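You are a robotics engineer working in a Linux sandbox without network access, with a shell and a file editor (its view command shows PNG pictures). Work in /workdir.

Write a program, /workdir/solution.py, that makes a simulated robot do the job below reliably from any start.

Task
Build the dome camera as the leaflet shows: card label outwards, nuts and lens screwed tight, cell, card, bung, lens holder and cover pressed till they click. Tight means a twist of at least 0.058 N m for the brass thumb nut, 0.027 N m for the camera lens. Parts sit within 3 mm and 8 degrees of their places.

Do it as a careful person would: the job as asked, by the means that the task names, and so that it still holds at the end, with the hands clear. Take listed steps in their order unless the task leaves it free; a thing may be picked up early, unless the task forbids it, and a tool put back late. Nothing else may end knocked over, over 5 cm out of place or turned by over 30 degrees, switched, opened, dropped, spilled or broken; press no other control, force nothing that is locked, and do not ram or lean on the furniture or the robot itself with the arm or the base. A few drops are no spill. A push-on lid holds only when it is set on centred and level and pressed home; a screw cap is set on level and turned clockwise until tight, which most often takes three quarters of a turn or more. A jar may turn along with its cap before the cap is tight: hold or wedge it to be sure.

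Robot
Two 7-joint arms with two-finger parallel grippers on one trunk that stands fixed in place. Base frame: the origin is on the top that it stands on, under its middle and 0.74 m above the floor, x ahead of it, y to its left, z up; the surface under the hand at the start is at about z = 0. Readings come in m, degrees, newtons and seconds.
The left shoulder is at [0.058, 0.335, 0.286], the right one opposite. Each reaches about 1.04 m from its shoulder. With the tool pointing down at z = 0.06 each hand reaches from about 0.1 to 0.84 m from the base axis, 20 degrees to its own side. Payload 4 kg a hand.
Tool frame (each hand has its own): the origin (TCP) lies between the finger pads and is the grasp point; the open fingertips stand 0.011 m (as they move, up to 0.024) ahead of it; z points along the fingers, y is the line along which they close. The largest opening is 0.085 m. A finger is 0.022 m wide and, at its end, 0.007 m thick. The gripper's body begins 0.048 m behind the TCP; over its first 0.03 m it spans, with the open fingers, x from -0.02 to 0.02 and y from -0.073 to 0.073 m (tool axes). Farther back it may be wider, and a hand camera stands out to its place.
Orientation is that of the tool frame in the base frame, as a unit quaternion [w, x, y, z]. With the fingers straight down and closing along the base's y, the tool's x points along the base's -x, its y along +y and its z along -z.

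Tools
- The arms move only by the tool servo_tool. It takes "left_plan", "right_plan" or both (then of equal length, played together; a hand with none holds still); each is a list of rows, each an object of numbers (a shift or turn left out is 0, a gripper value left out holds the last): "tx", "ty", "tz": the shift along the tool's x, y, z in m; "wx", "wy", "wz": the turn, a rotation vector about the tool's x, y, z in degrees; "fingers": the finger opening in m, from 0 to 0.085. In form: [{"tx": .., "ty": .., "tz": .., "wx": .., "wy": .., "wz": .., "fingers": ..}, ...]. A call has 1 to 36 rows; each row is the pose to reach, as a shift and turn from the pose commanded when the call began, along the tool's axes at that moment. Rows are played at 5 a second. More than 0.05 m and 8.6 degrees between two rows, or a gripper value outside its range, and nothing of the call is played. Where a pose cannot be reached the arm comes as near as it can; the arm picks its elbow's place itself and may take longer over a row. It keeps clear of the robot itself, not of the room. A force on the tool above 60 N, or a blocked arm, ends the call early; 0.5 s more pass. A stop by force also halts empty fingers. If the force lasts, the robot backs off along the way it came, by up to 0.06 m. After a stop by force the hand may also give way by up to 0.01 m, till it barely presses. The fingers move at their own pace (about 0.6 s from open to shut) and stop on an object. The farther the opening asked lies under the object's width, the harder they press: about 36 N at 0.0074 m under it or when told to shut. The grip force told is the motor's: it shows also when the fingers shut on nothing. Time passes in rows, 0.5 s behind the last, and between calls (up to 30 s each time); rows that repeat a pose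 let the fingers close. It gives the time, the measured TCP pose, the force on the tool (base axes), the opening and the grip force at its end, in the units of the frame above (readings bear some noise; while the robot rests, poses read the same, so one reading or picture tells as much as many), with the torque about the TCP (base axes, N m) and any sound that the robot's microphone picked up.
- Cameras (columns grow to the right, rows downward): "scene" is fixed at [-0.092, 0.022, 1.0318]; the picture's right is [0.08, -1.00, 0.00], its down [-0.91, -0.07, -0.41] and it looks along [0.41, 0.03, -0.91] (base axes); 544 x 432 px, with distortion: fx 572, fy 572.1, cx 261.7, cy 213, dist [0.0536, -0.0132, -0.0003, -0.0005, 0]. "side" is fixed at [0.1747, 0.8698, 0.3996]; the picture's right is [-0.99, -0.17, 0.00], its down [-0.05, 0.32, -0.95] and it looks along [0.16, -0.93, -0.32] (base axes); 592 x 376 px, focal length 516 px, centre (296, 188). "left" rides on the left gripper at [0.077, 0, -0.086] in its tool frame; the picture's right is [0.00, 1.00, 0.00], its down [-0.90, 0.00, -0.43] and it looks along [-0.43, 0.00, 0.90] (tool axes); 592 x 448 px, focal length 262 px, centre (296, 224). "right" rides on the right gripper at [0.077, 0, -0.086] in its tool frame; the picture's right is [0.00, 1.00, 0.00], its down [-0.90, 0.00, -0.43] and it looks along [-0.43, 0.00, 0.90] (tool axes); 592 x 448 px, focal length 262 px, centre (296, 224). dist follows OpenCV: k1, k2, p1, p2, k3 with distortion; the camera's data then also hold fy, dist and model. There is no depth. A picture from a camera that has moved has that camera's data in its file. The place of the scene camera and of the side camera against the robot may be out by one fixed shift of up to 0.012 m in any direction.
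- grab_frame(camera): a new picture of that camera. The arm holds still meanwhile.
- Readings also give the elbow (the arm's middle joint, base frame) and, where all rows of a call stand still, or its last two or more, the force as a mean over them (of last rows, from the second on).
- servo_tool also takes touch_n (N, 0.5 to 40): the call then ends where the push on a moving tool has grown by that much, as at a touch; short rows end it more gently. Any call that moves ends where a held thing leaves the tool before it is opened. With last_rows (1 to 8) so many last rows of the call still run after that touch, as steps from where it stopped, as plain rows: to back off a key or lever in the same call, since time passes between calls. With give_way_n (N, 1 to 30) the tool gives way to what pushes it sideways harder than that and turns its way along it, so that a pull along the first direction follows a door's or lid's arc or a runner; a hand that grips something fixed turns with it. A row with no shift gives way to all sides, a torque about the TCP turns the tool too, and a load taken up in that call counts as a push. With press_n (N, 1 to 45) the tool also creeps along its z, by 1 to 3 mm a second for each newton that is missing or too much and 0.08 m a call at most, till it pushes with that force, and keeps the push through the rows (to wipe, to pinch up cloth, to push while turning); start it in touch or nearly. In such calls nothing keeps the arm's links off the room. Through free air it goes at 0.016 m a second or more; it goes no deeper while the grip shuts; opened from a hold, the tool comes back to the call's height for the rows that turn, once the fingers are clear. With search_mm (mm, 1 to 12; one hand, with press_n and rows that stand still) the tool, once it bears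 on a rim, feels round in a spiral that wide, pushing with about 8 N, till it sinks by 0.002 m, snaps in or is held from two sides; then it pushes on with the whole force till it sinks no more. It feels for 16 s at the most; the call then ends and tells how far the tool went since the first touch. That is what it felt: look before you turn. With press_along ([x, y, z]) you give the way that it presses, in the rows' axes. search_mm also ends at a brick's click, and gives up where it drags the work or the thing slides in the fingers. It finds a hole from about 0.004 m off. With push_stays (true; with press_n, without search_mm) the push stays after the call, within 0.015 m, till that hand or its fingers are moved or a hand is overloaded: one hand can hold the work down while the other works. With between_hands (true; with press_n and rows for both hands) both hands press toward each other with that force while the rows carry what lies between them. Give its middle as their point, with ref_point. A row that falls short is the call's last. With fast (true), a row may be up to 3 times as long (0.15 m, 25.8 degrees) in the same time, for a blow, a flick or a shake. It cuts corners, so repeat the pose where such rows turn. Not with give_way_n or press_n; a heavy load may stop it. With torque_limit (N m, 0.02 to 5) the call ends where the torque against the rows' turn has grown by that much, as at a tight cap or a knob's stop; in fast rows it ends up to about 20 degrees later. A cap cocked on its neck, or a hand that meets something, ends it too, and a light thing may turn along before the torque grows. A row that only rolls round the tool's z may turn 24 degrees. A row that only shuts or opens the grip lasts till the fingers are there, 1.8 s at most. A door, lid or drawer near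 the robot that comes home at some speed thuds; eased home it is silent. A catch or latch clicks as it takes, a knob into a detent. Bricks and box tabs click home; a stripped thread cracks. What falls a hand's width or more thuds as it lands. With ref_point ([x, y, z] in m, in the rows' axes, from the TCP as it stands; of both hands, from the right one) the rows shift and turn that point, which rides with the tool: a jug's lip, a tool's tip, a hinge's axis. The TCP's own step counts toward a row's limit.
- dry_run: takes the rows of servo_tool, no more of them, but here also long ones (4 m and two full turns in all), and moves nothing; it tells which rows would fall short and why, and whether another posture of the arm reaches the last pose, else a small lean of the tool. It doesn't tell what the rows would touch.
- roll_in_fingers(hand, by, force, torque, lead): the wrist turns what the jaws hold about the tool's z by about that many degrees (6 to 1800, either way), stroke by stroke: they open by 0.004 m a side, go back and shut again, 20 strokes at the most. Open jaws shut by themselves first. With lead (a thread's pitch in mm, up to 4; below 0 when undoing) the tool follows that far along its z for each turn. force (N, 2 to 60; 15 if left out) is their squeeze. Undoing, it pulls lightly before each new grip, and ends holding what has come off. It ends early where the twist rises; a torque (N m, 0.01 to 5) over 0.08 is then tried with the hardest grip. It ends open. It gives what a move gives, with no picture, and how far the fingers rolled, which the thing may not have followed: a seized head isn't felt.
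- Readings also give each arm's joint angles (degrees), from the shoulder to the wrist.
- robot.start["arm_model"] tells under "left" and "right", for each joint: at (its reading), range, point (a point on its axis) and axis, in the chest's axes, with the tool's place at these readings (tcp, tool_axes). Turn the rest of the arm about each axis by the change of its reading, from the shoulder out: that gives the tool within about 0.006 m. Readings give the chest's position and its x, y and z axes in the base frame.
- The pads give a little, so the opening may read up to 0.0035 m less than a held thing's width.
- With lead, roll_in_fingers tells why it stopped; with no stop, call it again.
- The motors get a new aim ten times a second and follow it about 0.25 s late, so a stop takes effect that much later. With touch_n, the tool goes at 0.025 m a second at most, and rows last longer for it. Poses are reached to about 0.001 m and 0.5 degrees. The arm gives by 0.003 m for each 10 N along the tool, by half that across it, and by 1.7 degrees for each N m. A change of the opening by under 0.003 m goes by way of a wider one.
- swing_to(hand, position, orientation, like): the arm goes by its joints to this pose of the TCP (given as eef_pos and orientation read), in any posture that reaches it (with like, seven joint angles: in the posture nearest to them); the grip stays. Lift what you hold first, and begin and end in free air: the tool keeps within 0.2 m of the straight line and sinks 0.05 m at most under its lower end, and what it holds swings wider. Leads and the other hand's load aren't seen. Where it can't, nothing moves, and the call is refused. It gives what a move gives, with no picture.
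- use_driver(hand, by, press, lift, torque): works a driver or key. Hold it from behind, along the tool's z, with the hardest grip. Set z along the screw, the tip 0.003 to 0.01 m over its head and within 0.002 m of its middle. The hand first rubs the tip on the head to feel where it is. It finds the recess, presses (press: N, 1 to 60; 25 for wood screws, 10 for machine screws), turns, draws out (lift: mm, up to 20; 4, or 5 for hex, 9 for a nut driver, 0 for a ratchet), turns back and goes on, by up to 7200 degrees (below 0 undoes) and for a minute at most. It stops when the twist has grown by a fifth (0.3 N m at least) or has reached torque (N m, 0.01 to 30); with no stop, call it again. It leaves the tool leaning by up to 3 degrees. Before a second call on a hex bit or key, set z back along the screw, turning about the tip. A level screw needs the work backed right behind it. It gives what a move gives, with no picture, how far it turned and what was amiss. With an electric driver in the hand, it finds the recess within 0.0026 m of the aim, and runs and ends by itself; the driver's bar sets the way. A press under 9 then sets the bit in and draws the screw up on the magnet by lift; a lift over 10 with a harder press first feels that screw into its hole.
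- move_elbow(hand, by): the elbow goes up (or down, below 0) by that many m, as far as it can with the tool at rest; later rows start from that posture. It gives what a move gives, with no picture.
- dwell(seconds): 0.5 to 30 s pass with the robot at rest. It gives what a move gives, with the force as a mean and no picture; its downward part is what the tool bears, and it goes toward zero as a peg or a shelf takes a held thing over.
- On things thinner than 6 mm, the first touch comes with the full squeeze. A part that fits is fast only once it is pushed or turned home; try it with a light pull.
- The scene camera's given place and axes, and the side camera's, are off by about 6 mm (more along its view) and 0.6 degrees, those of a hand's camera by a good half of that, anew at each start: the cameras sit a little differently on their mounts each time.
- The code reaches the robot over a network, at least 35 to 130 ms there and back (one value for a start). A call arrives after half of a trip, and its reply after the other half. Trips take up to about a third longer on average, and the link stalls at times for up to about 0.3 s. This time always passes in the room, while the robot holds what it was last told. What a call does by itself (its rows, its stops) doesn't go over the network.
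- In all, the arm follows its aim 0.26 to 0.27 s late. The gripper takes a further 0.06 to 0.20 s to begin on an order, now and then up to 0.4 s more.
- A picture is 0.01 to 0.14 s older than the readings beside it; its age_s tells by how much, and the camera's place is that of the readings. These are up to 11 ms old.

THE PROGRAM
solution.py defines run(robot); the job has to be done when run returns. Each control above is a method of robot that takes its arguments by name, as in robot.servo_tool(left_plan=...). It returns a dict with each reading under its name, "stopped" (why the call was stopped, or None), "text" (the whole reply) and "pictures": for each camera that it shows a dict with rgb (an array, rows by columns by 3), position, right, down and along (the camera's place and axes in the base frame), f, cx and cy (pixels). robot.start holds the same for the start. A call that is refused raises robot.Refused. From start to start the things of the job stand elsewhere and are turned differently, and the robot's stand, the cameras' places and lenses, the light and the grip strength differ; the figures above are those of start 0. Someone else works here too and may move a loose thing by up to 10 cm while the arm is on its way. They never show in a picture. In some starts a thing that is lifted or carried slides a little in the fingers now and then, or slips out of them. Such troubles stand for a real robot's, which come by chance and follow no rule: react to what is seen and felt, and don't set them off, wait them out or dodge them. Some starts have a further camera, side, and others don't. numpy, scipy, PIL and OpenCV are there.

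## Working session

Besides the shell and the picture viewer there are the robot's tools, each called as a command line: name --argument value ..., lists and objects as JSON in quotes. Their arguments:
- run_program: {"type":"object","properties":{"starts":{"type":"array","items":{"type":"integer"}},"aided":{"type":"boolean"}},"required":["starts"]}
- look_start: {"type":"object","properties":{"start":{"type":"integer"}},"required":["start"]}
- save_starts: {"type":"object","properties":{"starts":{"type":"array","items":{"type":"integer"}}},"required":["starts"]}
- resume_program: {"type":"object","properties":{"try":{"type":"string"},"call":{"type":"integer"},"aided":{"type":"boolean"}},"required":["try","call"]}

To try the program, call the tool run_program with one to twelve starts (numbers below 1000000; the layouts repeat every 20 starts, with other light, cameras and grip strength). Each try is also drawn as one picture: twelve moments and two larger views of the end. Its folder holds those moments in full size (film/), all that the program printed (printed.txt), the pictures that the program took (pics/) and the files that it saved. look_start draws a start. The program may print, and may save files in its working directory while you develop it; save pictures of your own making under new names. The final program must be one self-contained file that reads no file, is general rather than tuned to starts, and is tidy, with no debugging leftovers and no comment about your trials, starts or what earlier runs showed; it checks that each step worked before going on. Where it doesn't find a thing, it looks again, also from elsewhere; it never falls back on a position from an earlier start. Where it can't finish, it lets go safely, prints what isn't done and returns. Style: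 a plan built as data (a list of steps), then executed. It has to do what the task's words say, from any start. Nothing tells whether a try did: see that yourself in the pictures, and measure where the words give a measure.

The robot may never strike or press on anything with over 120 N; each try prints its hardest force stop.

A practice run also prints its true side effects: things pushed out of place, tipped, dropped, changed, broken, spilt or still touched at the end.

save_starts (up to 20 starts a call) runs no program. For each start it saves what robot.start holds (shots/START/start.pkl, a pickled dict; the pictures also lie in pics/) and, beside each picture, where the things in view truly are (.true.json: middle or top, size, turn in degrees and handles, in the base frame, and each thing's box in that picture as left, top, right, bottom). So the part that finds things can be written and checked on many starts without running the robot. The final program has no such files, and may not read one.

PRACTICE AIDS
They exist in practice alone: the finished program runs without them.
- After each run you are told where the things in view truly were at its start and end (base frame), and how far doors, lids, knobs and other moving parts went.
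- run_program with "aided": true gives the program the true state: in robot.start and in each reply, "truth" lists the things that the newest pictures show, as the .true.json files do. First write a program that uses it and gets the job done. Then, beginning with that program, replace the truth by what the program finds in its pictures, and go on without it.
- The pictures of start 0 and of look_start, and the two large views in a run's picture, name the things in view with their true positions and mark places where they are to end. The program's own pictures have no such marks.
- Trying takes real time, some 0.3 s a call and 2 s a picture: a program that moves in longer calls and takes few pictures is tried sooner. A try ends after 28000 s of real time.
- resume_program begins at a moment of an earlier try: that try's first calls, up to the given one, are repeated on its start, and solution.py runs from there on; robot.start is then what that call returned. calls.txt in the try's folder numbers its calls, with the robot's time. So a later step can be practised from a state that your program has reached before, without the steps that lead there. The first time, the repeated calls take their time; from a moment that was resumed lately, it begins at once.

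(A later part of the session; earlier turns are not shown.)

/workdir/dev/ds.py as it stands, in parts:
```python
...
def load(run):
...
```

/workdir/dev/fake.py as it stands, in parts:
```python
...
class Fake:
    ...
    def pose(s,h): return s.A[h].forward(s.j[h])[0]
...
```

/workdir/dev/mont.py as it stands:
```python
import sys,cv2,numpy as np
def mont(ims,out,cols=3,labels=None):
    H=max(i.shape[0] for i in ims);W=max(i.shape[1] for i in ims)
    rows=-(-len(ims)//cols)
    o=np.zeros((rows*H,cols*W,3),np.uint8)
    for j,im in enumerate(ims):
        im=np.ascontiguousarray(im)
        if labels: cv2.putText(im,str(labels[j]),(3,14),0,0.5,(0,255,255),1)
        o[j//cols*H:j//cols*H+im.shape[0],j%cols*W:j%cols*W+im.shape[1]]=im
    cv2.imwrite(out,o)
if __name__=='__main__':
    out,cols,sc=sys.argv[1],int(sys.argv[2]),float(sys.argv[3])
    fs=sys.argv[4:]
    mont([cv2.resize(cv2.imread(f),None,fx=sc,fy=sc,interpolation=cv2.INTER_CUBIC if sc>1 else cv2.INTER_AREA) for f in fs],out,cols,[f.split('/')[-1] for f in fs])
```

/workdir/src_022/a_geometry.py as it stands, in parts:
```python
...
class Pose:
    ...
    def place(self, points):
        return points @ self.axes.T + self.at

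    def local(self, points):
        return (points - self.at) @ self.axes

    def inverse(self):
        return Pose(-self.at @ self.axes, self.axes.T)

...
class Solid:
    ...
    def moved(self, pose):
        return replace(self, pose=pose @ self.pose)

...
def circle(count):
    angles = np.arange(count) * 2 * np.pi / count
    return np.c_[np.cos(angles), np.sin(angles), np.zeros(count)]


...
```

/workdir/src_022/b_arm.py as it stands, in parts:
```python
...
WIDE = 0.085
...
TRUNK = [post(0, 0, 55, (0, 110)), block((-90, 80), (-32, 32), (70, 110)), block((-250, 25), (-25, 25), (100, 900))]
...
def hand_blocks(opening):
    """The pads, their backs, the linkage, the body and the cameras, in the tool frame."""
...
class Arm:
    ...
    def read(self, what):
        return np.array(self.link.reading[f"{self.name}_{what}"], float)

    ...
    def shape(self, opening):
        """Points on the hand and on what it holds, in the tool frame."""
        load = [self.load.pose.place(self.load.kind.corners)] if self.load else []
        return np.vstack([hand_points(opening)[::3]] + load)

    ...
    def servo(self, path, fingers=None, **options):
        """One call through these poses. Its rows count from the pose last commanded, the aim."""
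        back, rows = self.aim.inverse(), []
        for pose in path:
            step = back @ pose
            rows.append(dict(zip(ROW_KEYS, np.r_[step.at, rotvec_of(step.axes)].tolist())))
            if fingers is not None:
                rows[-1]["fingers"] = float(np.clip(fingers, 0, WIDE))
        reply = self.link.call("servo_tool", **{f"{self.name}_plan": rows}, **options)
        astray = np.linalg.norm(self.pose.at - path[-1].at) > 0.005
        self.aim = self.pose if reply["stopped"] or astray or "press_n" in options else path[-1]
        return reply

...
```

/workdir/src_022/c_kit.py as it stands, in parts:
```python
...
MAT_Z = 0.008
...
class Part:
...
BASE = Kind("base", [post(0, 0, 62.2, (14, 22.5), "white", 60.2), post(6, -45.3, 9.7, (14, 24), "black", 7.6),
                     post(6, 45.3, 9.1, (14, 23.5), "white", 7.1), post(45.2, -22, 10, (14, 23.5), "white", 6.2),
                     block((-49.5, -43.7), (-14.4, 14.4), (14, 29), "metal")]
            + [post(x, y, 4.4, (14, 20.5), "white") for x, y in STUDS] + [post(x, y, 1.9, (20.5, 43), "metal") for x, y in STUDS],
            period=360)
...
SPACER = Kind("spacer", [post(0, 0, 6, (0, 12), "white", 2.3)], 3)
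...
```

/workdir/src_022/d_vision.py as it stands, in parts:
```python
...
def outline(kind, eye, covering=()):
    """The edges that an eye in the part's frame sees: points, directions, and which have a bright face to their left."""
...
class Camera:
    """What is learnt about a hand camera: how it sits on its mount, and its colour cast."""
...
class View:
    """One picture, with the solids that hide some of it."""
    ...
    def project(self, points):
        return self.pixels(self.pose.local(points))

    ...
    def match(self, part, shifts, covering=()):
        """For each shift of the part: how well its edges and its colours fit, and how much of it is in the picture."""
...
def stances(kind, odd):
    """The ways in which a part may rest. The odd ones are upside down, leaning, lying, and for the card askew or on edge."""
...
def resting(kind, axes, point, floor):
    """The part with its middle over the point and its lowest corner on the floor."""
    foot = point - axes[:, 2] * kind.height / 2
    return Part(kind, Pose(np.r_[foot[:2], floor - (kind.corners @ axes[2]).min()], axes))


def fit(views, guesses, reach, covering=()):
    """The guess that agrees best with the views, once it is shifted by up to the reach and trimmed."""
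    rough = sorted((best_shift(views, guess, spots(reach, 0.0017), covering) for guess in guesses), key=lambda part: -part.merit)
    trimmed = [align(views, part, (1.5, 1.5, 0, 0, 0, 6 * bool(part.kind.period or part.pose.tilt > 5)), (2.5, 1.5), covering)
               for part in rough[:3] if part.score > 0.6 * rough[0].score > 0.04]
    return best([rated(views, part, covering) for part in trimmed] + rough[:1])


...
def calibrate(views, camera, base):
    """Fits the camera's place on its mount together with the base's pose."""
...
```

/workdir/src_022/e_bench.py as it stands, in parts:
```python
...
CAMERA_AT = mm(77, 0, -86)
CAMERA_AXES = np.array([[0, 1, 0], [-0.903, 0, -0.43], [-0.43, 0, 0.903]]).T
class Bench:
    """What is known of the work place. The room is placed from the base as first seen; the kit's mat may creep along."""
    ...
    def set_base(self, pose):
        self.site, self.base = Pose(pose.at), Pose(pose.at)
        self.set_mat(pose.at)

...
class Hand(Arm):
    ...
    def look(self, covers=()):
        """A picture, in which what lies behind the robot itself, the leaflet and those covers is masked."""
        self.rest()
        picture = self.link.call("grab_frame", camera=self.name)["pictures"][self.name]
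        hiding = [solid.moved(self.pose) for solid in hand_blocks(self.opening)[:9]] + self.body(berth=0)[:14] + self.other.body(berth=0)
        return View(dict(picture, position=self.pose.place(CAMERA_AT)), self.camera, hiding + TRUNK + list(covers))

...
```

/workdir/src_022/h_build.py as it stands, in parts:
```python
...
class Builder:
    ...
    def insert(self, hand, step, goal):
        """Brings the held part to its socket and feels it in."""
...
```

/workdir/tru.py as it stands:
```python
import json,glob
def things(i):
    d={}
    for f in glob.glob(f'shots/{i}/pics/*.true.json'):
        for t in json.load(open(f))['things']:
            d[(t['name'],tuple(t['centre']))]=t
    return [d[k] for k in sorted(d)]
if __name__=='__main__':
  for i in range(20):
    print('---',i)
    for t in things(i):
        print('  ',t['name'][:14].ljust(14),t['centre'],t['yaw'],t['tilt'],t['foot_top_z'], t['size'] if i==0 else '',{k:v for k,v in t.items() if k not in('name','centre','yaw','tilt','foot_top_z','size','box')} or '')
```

View /workdir/v/crop.png

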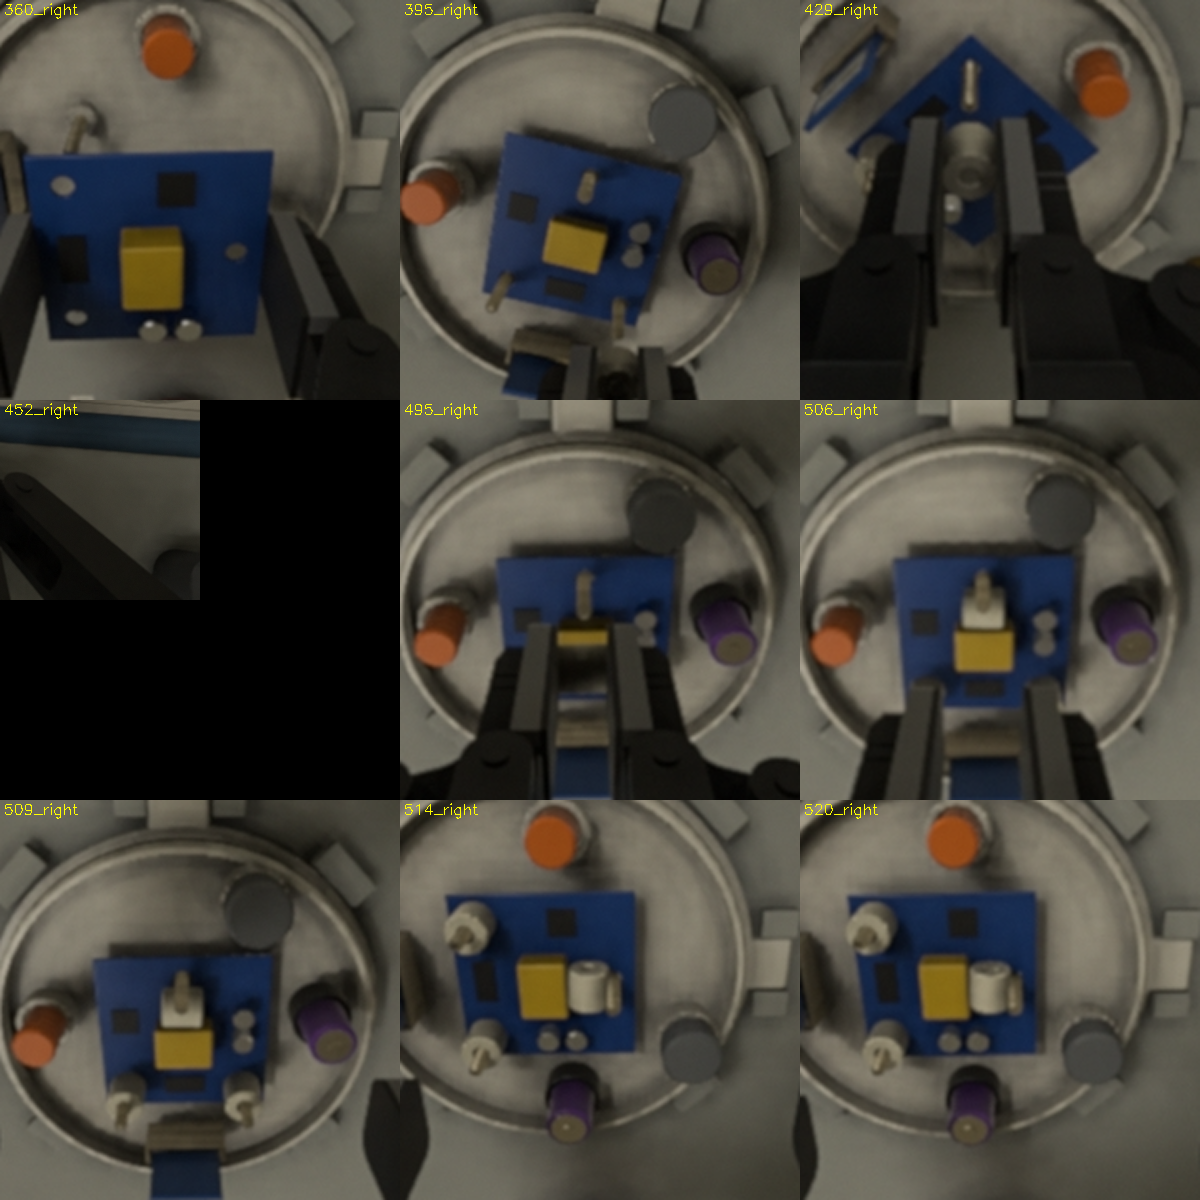

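```bash
cd /workdir; python - <<'E'
import json,glob
for n in '438 441 445 452 475 479 483 495'.split():
    j=json.load(open(f'runs/022_start306/pics/{n}_right.json'));import numpy as np
    p=np.array(j['position']);a=np.array(j['along']);print(n,p,(p+a*(0.012-p[2])/a[2]).round(3))
E
python dev/mont.py v/m.png 3 0.85 runs/022_start306/pics/{441,445,452,475,479,483}_right.png;  awk '$1>=345 && $1<=400' runs/022_start306/calls.txt | tr '\n' ';' | sed 's/servo_tool/sv/g; s/grab_frame/PIC/g; s/ s / /g'
```

```text
438 [ 0.1922 -0.0487  0.1925] [ 0.255 -0.108  0.012]
441 [0.402  0.1338 0.1502] [0.459 0.101 0.012]
445 [0.5215 0.1331 0.1495] [0.464 0.101 0.012]
452 [0.4222 0.0964 0.1521] [0.486 0.101 0.012]
475 [ 0.3754 -0.0605  0.1568] [ 0.341 -0.001  0.012]
479 [0.4002 0.0344 0.1562] [ 0.34  -0.     0.012]
483 [0.4074 0.0361 0.1348] [0.357 0.007 0.012]
495 [ 0.3675 -0.1192  0.1732] [ 0.29  -0.12   0.012]
345 591.1 sv;346 592.0 sv;347 593.1 sv;348 593.9 sv;349 595.1 sv;350 596.6 sv;351 597.4 sv;352 600.7 sv;353 601.7 dwell;354 601.8 PIC;355 603.3 sv;356 604.1 sv;357 604.9 sv;358 605.7 sv;359 609.4 sv;360 611.2 sv;361 613.0 sv;362 614.2 sv;363 615.2 sv;364 616.3 dwell;365 616.4 PIC;366 618.9 sv;367 620.0 dwell;368 620.1 PIC;369 623.4 sv;370 624.6 sv;371 625.7 dwell;372 625.8 PIC;373 628.3 sv;374 629.3 sv;375 630.4 dwell;376 630.5 PIC;377 631.4 sv;378 632.2 sv;379 633.4 sv;380 634.2 sv;381 635.0 sv;382 636.4 sv;383 637.8 sv;384 638.6 sv;385 641.3 sv;386 642.4 dwell;387 642.5 PIC;388 643.8 sv;389 645.4 sv;390 654.3 sv;391 656.1 sv;392 657.3 sv;393 658.3 sv;394 659.4 dwell;395 659.5 PIC;396 663.0 sv;397 664.1 dwell;398 664.2 PIC;399 667.9 sv;400 669.6 sv;
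```

View /workdir/v/m.png

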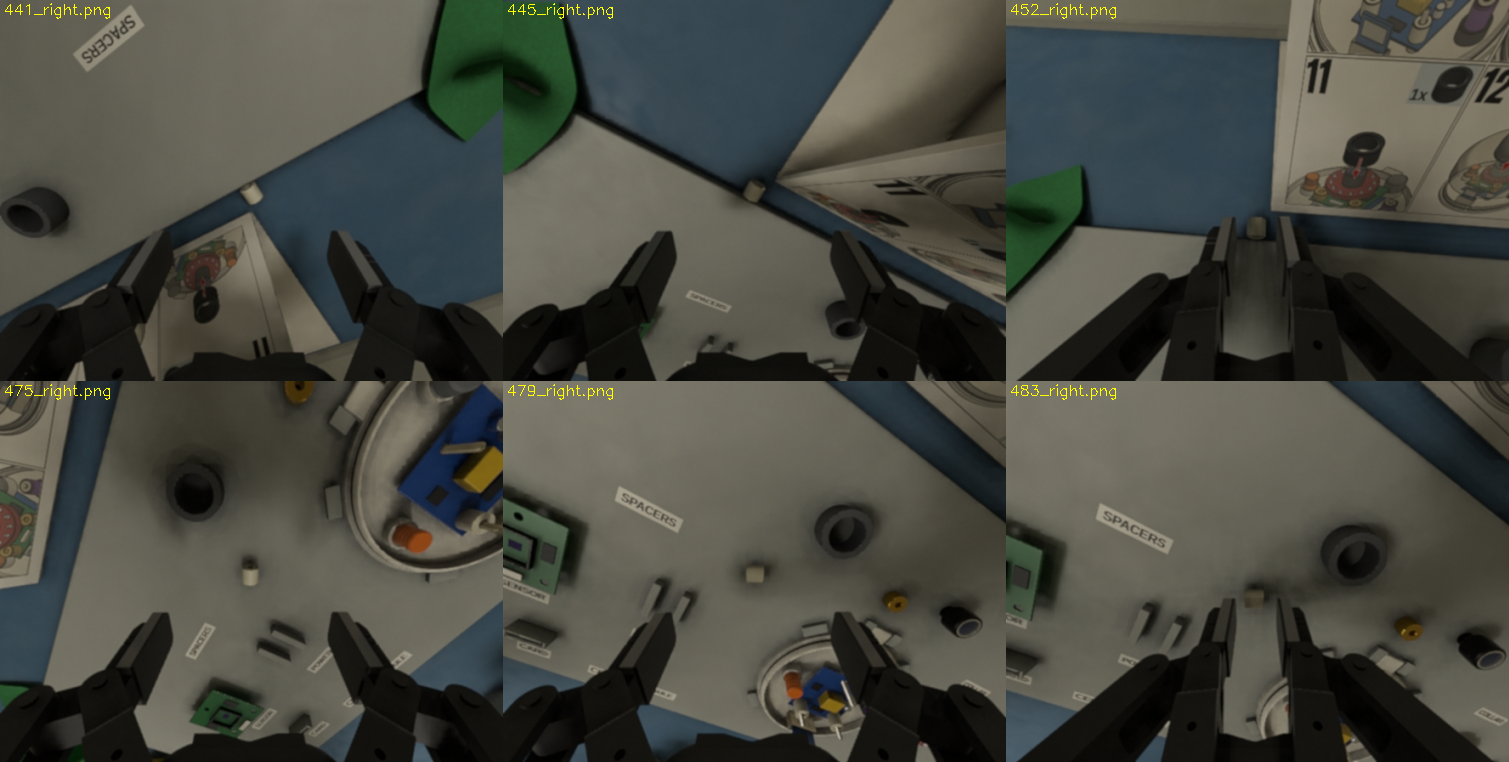

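```bash
cd /workdir; cat > dev/rp.py <<'E'
from fake import *
import json
from mont import mont
def pic(run,name):
    j=json.load(open(f'/workdir/runs/{run}/pics/{name}.json'));j['rgb']=cv2.imread(f'/workdir/runs/{run}/pics/{name}.png')[...,::-1].copy();return j
def view(run,name,cam,opening=WIDE):
    j=pic(run,name);m=Pose(np.array(j['position']),np.array([j[k] for k in('right','down','along')]).T)
    tool=m@Pose(CAMERA_AT,CAMERA_AXES).inverse()
    return View(j,cam,[s.moved(tool) for s in hand_blocks(opening)[:9]]+TRUNK)
def names(run,hand): return sorted((os.path.basename(f)[:-4] for f in glob.glob(f'/workdir/runs/{run}/pics/*_{hand}.png')),key=lambda n:int(n.split('_')[0]))[1:]
def setup(run,base):
    cams={}
    for h in('left','right'):
        cam=Camera();ns=names(run,h);view(run,ns[0],cam)
        b=Part(BASE,Pose(np.array(base)))
        vs=[view(run,n,cam) for n in ns[1:6]];vs=[v for v in vs if np.linalg.norm(v.project(b.middle)-v.centre)<40]
        r=calibrate(vs,cam,b) if len(vs)>2 else b;cams[h]=cam
    B=Bench();B.set_base(Pose(np.array(base)));return cams,B
def draw(v,parts,half=40,sc=5,rgb=None):
    c=v.project(parts[0].middle).round().astype(int);im=cv2.copyMakeBorder(np.clip(v.tones**2*1.6,0,255).astype(np.uint8)[...,::-1],200,200,200,200,0)
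    im=cv2.resize(im[c[1]+200-half:c[1]+200+half,c[0]+200-half:c[0]+200+half],None,fx=sc,fy=sc,interpolation=cv2.INTER_CUBIC)
    for p,col in zip(parts,[(0,0,255),(0,255,0),(255,0,0)]):
        pts=p.pose.place(outline(p.kind,p.pose.local(v.pose.at))[0])
        for q in (v.project(pts)-c+half+.5)*sc: cv2.circle(im,tuple(q.round().astype(int)),1,col,-1)
    return im
E
cat > dev/t22.py <<'E'
from rp import *
run='022_start306';cams,B=setup(run,[.27,-.12,0]);print(cams['right'].offset.at)
vs=[view(run,n,cams['right']) for n in('475_right','479_right')]
pt=np.array([.34,0,.014]);out=[]
up=fit(vs,[resting(SPACER,np.eye(3),pt,MAT_Z)],.007)
ly=fit(vs,[resting(SPACER,a,pt,MAT_Z) for a in stances(SPACER,True)[9:]],.007)
for p in(up,ly): print(p.middle,p.pose.tilt,p.pose.yaw,p.score,p.merit,[v.match(p,np.zeros((1,3))).ravel() for v in vs])
mont([draw(v,[p]) for p in(up,ly) for v in vs],'/workdir/v/m.png',4)
E
cd dev; python t22.py
```

```text
[ 0.0021  0.0002 -0.0021]
[ 0.3405 -0.0013  0.014 ] 0.0 0.0 0.31594957223021597 0.31594957223021597 [array([0.3022, 0.8548, 1.    ]), array([0.4228, 0.9118, 1.    ])]
[ 0.3407 -0.0009  0.014 ] 90.0 -244.7459060552857 0.3902923173855764 0.31223385390846115 [array([0.319 , 0.8506, 1.    ]), array([0.6237, 0.8944, 1.    ])]
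```

View /workdir/v/m.png

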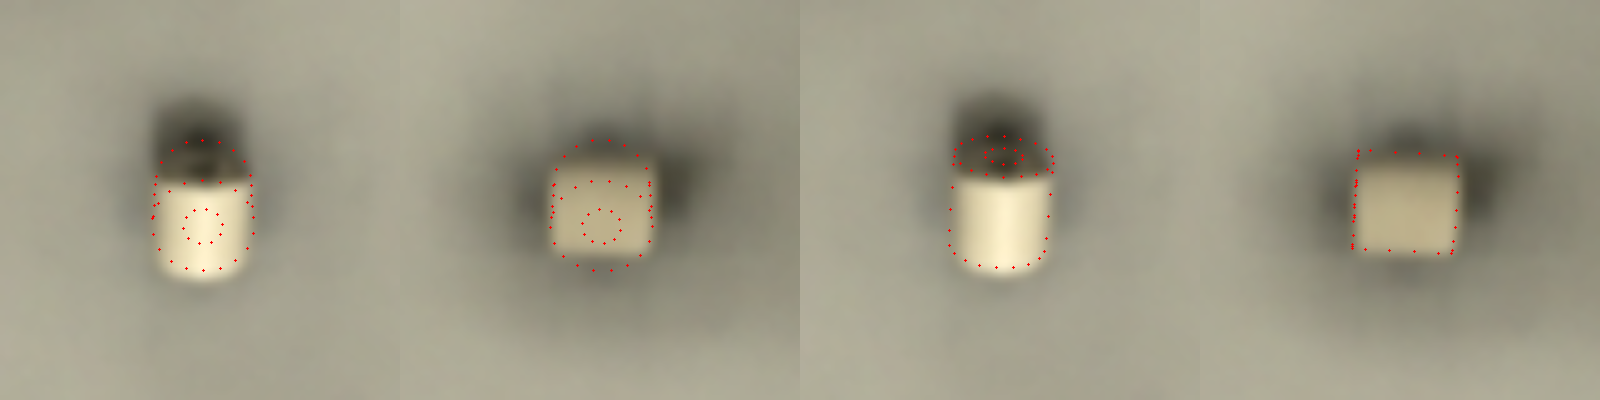

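```bash
cd /workdir; python - <<'E'
import cv2,sys
sys.path.insert(0,'dev')
from mont import mont
ims=[];lab=[]
for s in (301,302,303,304,305,307,308,309,310,311):
    im=cv2.imread(f'runs/022_start{s}/film.png');h,w=im.shape[:2]
    ims.append(cv2.resize(im[600:],None,fx=.72,fy=.72,interpolation=cv2.INTER_AREA));lab.append(s)
mont(ims,'v/m.png',2,lab)
E
tail -25 runs/021_start200/log.txt | cut -c1-260; cat dev/rec.py
```

```text
879 t1989 servo r 1 {'touch_n': 4} p [ 420.  -265.2   81.6] yaw -120.1 tilt 0.1 F [-1.0, 0.4, -1.2] Tz 0.03 op 67.2 g 0 j3 -27 j7 25   
880 t1990 servo r 1  p [ 420.  -265.2   81.8] yaw -120.1 tilt 0.2 F [0.5, 0.2, 0.2] Tz 0.02 op 67.2 g 0 j3 -27 j7 25   
881 t1992 servo r 2  p [ 419.4 -265.1   81.9] yaw -120.1 tilt 0.2 F [-0.8, -0.5, 0.0] Tz -0.03 op 55.0 g 21 j3 -27 j7 25   
# take width 55.0 foot 8.0 cpu 0.1
882 t1993 servo r 1 {'touch_n': 12} p [ 418.4 -264.7  100.5] yaw -120.1 tilt 0.2 F [-0.2, -0.1, -1.1] Tz 0.01 op 55.0 g 21 j3 -29 j7 27   
883 t1994 servo r 1  p [ 417.9 -265.   124.7] yaw -120.1 tilt 0.2 F [-0.5, -0.4, -1.3] Tz 0.0 op 55.0 g 21 j3 -31 j7 29   
884 t1998 servo r 14  p [319.   29.7 155.1] yaw -120.7 tilt 0.1 F [0.6, -0.7, -1.8] Tz 0.01 op 55.0 g 20 j3 -32 j7 -13   
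885 t1999 dwell r 0 {'seconds': 0.5} p [319.   30.2 155.3] yaw -120.7 tilt 0.3 F [-0.2, -0.8, -1.2] Tz 0.05 op 55.0 g 21 j3 -32 j7 -13   
886 PIC 131 right base
# follow_base [320.1  30.4   0. ] yaw -0.67 score 0.00  cpu 3.7
887 t2004 servo r 2  p [319.5  30.2 100.7] yaw -120.7 tilt 0.3 F [-0.3, -0.4, -0.5] Tz 0.0 op 55.0 g 20 j3 -28 j7 -16   
888 t2004 servo r 1  p [320.6  30.2 101.4] yaw -120.7 tilt 0.3 F [0.4, 0.9, -1.0] Tz 0.01 op 55.0 g 20 j3 -29 j7 -16   
889 t2005 servo r 1  p [319.3  29.9 100.9] yaw -120.7 tilt 0.3 F [-0.5, 0.0, -1.4] Tz 0.05 op 55.0 g 21 j3 -28 j7 -16   
890 t2006 servo r 1  p [320.5  30.  101.7] yaw -120.7 tilt 0.3 F [0.3, -0.1, -1.1] Tz 0.0 op 55.0 g 21 j3 -29 j7 -16   
891 t2008 servo r 8 {'touch_n': 3} p [320.3  30.6  88.9] yaw -120.7 tilt 0.3 F [0.5, -0.6, 1.1] Tz 0.01 op 55.0 g 20 j3 -28 j7 -16 stopped in row 8 (right hand): the force on the tool changed by as much as was asked; the commanded pose now lies on the row's li
# lower foot 15.0 latched False cpu 0.0
892 t2010 servo r 6 {'press_n': 6, 'press_along': [-0.004465147156893035, -0.00024195378682671602, 0.9999900019096356]} p [319.8  30.5  87.6] yaw -120.7 tilt 0.3 F [-3.4, -1.2, 4.6] Tz -0.1 op 55.0 g 21 j3 -28 j7 -16  {'heard': 'snap'} heard: snap
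# press foot 13.7 latched True cpu 0.0
893 t2012 servo r 6 {'press_n': 1, 'press_along': [-0.004465147156893035, -0.00024195378682671602, 0.9999900019096356]} p [319.6  30.3  87.8] yaw -120.7 tilt 0.3 F [-1.0, -0.7, 0.3] Tz 0.06 op 55.0 g 21 j3 -28 j7 -16   
# press foot 13.9 latched True cpu 0.0
894 t2013 servo r 2  p [320.3  29.8  86.9] yaw -120.7 tilt 0.3 F [-0.2, 0.6, -0.2] Tz -0.03 op 66.4 g 0 j3 -28 j7 -16   
895 t2014 servo r 2  p [319.6  28.9 147.7] yaw -120.7 tilt 0.5 F [-0.1, -0.8, -0.4] Tz 0.01 op 66.4 g 0 j3 -31 j7 -13   
896 t2017 servo r 13  p [ 361.5 -329.6  471.7] yaw 169.4 tilt 0.1 F [0.5, -0.1, -0.9] Tz 0.02 op 66.4 g 0 j3 -8 j7 -10   
897 t2018 servo r 2  p [ 338.1 -369.5  520.9] yaw 158.5 tilt 0.3 F [-0.1, -0.3, -0.6] Tz 0.03 op 66.4 g 0 j3 -4 j7 -13   
# END 2018.2 cpu 330.40295682

# ---- development harness (never part of the final program)
import pickle as _pk, time as _tm
np.set_printoptions(precision=4, suppress=True, linewidth=170)
def extra(text):
    keep = [l for l in text.split('\n') if l.strip() and not l.startswith(('left_', 'right_', 'time', 'chest', 'left joints', 'right joints', 'hardest', 'stops so'))]
    return ' | '.join(keep)[:400]
class Recorder:
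    def __init__(s, robot):
        s._r = robot; s.start = robot.start; s.Refused = robot.Refused; s.n = 0; s.pics = 0; s.tag = ''
        s.log = open('log.txt', 'w'); s.meta = open('meta.pkl', 'wb'); s.last = robot.start
        _pk.dump({k: v for k, v in robot.start.items() if k != 'pictures'}, s.meta)
    def note(s, *a):
        print('#', *a, file=s.log, flush=True)
    def __getattr__(s, name):
        def call(**k):
            try: r = getattr(s._r, name)(**k)
            except s.Refused as e:
                s.note('REFUSED', name, e); raise
            if name != 'dry_run': s.n += 1
            if 'left_eef_pos' in r: s.last = r
            if name == 'grab_frame':
                s.truth = r.get('truth') or []; c = k['camera']; m = {a: b for a, b in r['pictures'][c].items() if a != 'rgb'}
                m.update(camera=c, index=s.pics, call=s.n, tag=s.tag, truth=r.get('truth'), reading={a: b for a, b in s.last.items() if a.startswith(('left_', 'right_'))})
                _pk.dump(m, s.meta); s.meta.flush()
                print(s.n, 'PIC', s.pics, c, s.tag, file=s.log, flush=True); s.pics += 1
            elif 'left_eef_pos' in r:
                h = k.get('hand') or ('left' if 'left_plan' in k else 'right' if 'right_plan' in k else getattr(s, 'h', 'right')); s.h = h
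                q = r[h + '_orientation']; A = Rotation.from_quat(np.roll(q, -1)).as_matrix(); P = Pose(np.array(r[h + '_eef_pos']), A)
                o = {a: (round(b, 3) if isinstance(b, float) else b) for a, b in k.items() if not a.endswith('_plan') and a not in ('hand', 'position', 'orientation', 'like')}
                ex = {a: b for a, b in r.items() if not a.startswith(('left', 'right', 'chest')) and a not in ('text', 'pictures', 'truth', 'time', 'stopped', 'hardest press of base, trunk or arm so far', 'stops so far')}
                print(s.n, 't%.0f' % r['time'], name[:5], h[0], len(k.get(h + '_plan', [])), o or '', 'p', (P.at * 1000).round(1), 'yaw %.1f tilt %.1f' % (wrap(P.yaw), 180 - P.tilt), 'F', r[h + '_wrist_force'], 'Tz', r[h + '_torque'][2],
                      'op %.1f g %.0f' % (r[h + '_opening'] * 1000, r[h + '_finger_force']), 'j3 %.0f j7 %.0f' % (r[h + '_joint angles'][2], r[h + '_joint angles'][6]), r['stopped'] or '', ex or '', extra(r['text']), file=s.log, flush=True)
            return r
        return call
```

View /workdir/v/m.png

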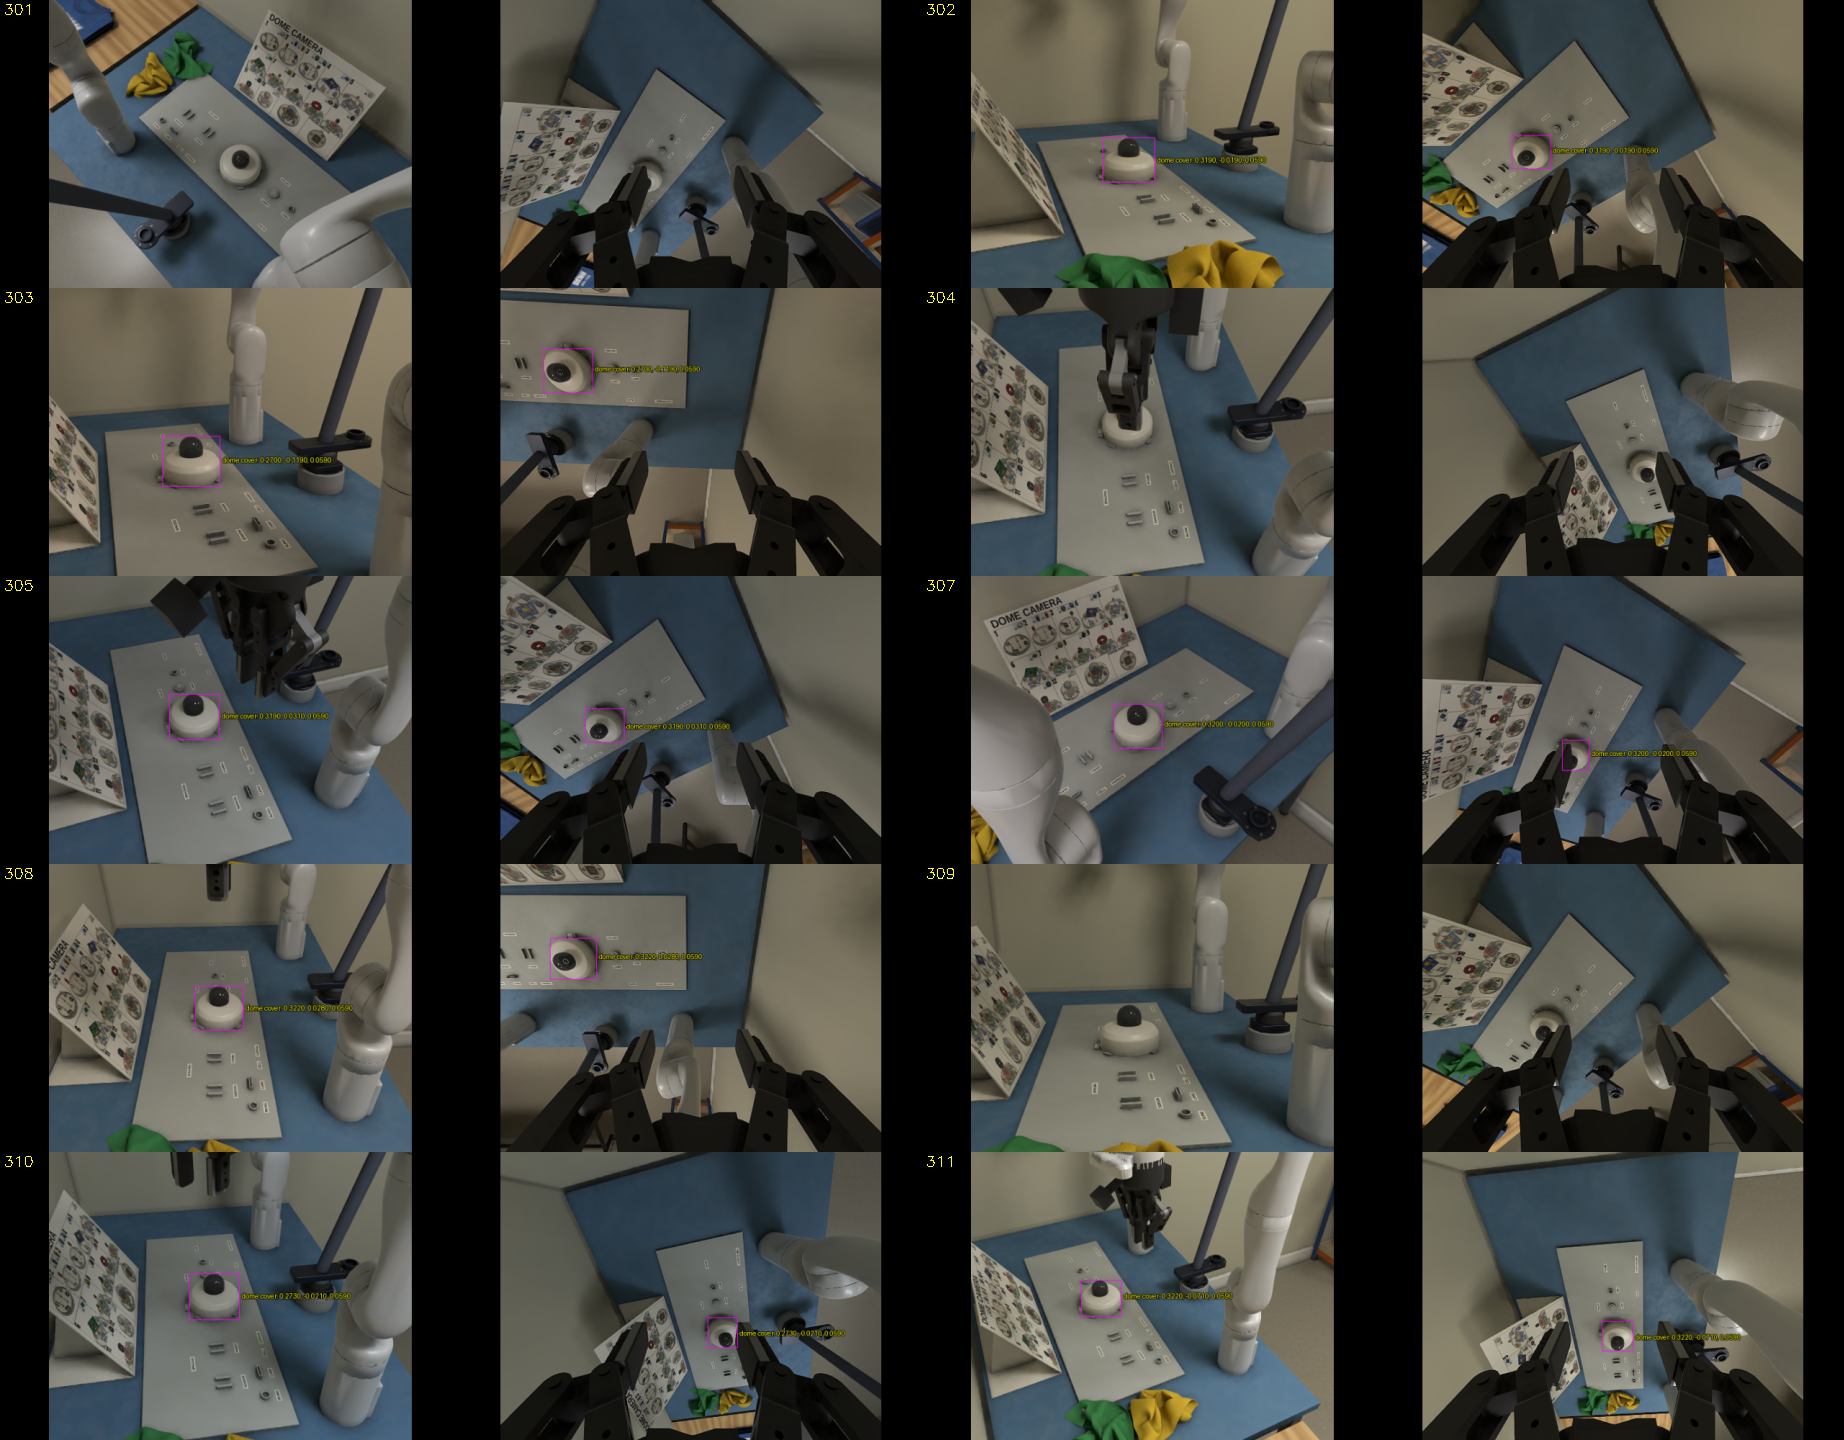

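```bash
cd /workdir; python - <<'E'
import pickle,glob,re
for d in sorted(glob.glob('runs/019_*')+glob.glob('runs/021_*')+glob.glob('runs/018_*')):
    try: f=open(d+'/meta.pkl','rb')
    except: continue
    last={}
    try:
        pickle.load(f)
        while 1:
            m=pickle.load(f)
            for t in m['truth'] or []:
                if t['name'] in('memory card','cable hole bung','lens holder','night lamp ring','clock cell','camera lens','green sensor board'): last[t['name'].split()[-1]]=(t.get('centre') or t.get('middle'))[2]
    except EOFError: pass
    snd=''.join('S' if s=='snap' else 'p' for l in open(d+'/log.txt') if "'heard'" in l for s in re.findall('snap|pop',l.split("'heard'")[1].split('}')[0]))
    print(d[5:],' '.join('%s %.1f'%(k,last[k]*1e3) for k in sorted(last)),snd,'built' in open(d+'/printed.txt').read())
E
```

```text
018_start10 board 20.0 bung 18.0 card 24.0 cell 22.0 holder 18.0 lens 11.0 ring 20.0  False
018_start12 board 20.0 bung 18.0 card 24.0 cell 21.0 holder 10.0 lens 19.0 ring 20.0  False
018_start13 board 20.0 bung 10.0 card 24.0 cell 21.0 holder 18.0 lens 19.0 ring 20.0  False
018_start15 board 20.0 bung 10.0 card 24.0 cell 22.0 holder 18.0 lens 11.0 ring 20.0  False
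018_start16 board 20.0 bung 10.0 card 24.0 cell 21.0 holder 10.0 lens 11.0 ring 20.0  False
018_start17 board 20.0 bung 18.0 card 24.0 cell 22.0 holder 18.0 lens 19.0 ring 20.0  False
018_start18 board 20.0 bung 18.0 card 24.0 cell 22.0 holder 18.0 lens 19.0 ring 20.0  False
018_start19 board 20.0 bung 18.0 card 24.0 cell 21.0 holder 10.0 lens 11.0 ring 20.0  False
018_start3 board 20.0 bung 10.0 card 24.0 cell 21.0 holder 18.0 lens 19.0 ring 20.0  False
018_start5 board 20.0 bung 18.0 card 24.0 cell 21.0 holder 10.0 lens 19.0 ring 20.0  False
018_start6 board 20.0 bung 18.0 card 24.0 cell 13.0 holder 10.0 lens 19.0 ring 20.0  False
018_start7 board 20.0 bung 10.0 card 24.0 cell 21.0 holder 10.0 lens 19.0 ring 20.0  False
019_start10 board 36.0 bung 26.0 card 33.0 cell 28.0 holder 45.0 lens 59.0 ring 50.0 SSSSpSpSS True
019_start12 board 36.0 bung 26.0 card 32.0 cell 27.0 holder 45.0 lens 59.0 ring 50.0 SSSSpSS True
019_start13 board 37.0 bung 26.0 card 32.0 cell 28.0 holder 46.0 lens 59.0 ring 51.0 SSSSpSpSS True
019_start15 board 36.0 bung 26.0 card 32.0 cell 27.0 holder 45.0 lens 59.0 ring 50.0 SSSSpSS True
019_start16 board 36.0 bung 26.0 card 32.0 cell 27.0 holder 45.0 lens 59.0 ring 50.0 SSSSpSS True
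019_start17 board 20.0 bung 26.0 card 32.0 cell 28.0 holder 18.0 lens 19.0 ring 20.0 SSS False
019_start18 board 36.0 bung 26.0 card 32.0 cell 27.0 holder 45.0 lens 59.0 ring 50.0 SSSSpSpSS True
019_start19 board 37.0 bung 26.0 card 32.0 cell 28.0 holder 46.0 lens 59.0 ring 51.0 SSSSpSpSS True
019_start3 board 37.0 bung 26.0 card 32.0 cell 28.0 holder 46.0 lens 59.0 ring 51.0 SSSSpSpSS True
019_start5 board 36.0 bung 26.0 card 32.0 cell 27.0 holder 45.0 lens 59.0 ring 50.0 SSSSpSS True
019_start6 board 36.0 bung 26.0 card 32.0 cell 27.0 holder 45.0 lens 59.0 ring 50.0 SSSSpSS True
019_start7 board 37.0 bung 26.0 card 32.0 cell 28.0 holder 46.0 lens 59.0 ring 51.0 SSSSpSpSS True
021_start200 board 37.0 bung 26.0 card 32.0 cell 29.0 holder 45.0 lens 59.0 ring 50.0 SSSSpSS True
021_start201 board 37.0 bung 26.0 card 9.0 cell 28.0 holder 45.0 lens 19.0 ring 28.0 SSS False
021_start202 board 37.0 bung 26.0 card 32.0 cell 28.0 holder 45.0 lens 59.0 ring 50.0 SSSSpSpSS True
021_start204 board 37.0 bung 26.0 card 32.0 cell 27.0 holder 45.0 lens 58.0 ring 51.0 SSSSp False
021_start205 board 37.0 bung 26.0 card 32.0 cell 27.0 holder 45.0 lens 59.0 ring 50.0 SSSSpSpSS True
021_start206 board 20.0 bung 26.0 card 32.0 cell 29.0 holder 10.0 lens 19.0 ring 20.0 SSS False
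021_start208 board 37.0 bung 27.0 card 17.0 cell 29.0 holder 45.0 lens 59.0 ring 50.0 SSSpSpSpSS True
021_start209 board 37.0 bung 26.0 card 32.0 cell 28.0 holder 45.0 lens 19.0 ring 28.0 SSSS False
021_start211 board 37.0 bung 26.0 card 9.0 cell 28.0 holder 45.0 lens 59.0 ring 50.0 SSSpSpSS True
021_start214 board 37.0 bung 26.0 card 20.0 cell 28.0 holder 45.0 lens 59.0 ring 50.0 SSSpSS True
021_start216 board 36.0 bung 26.0 card 32.0 cell 28.0 holder 45.0 lens 59.0 ring 50.0 SSSSpSpSS True
021_start217 board 36.0 bung 26.0 card 33.0 cell 28.0 holder 45.0 lens 59.0 ring 50.0 SSSSpSS True
```

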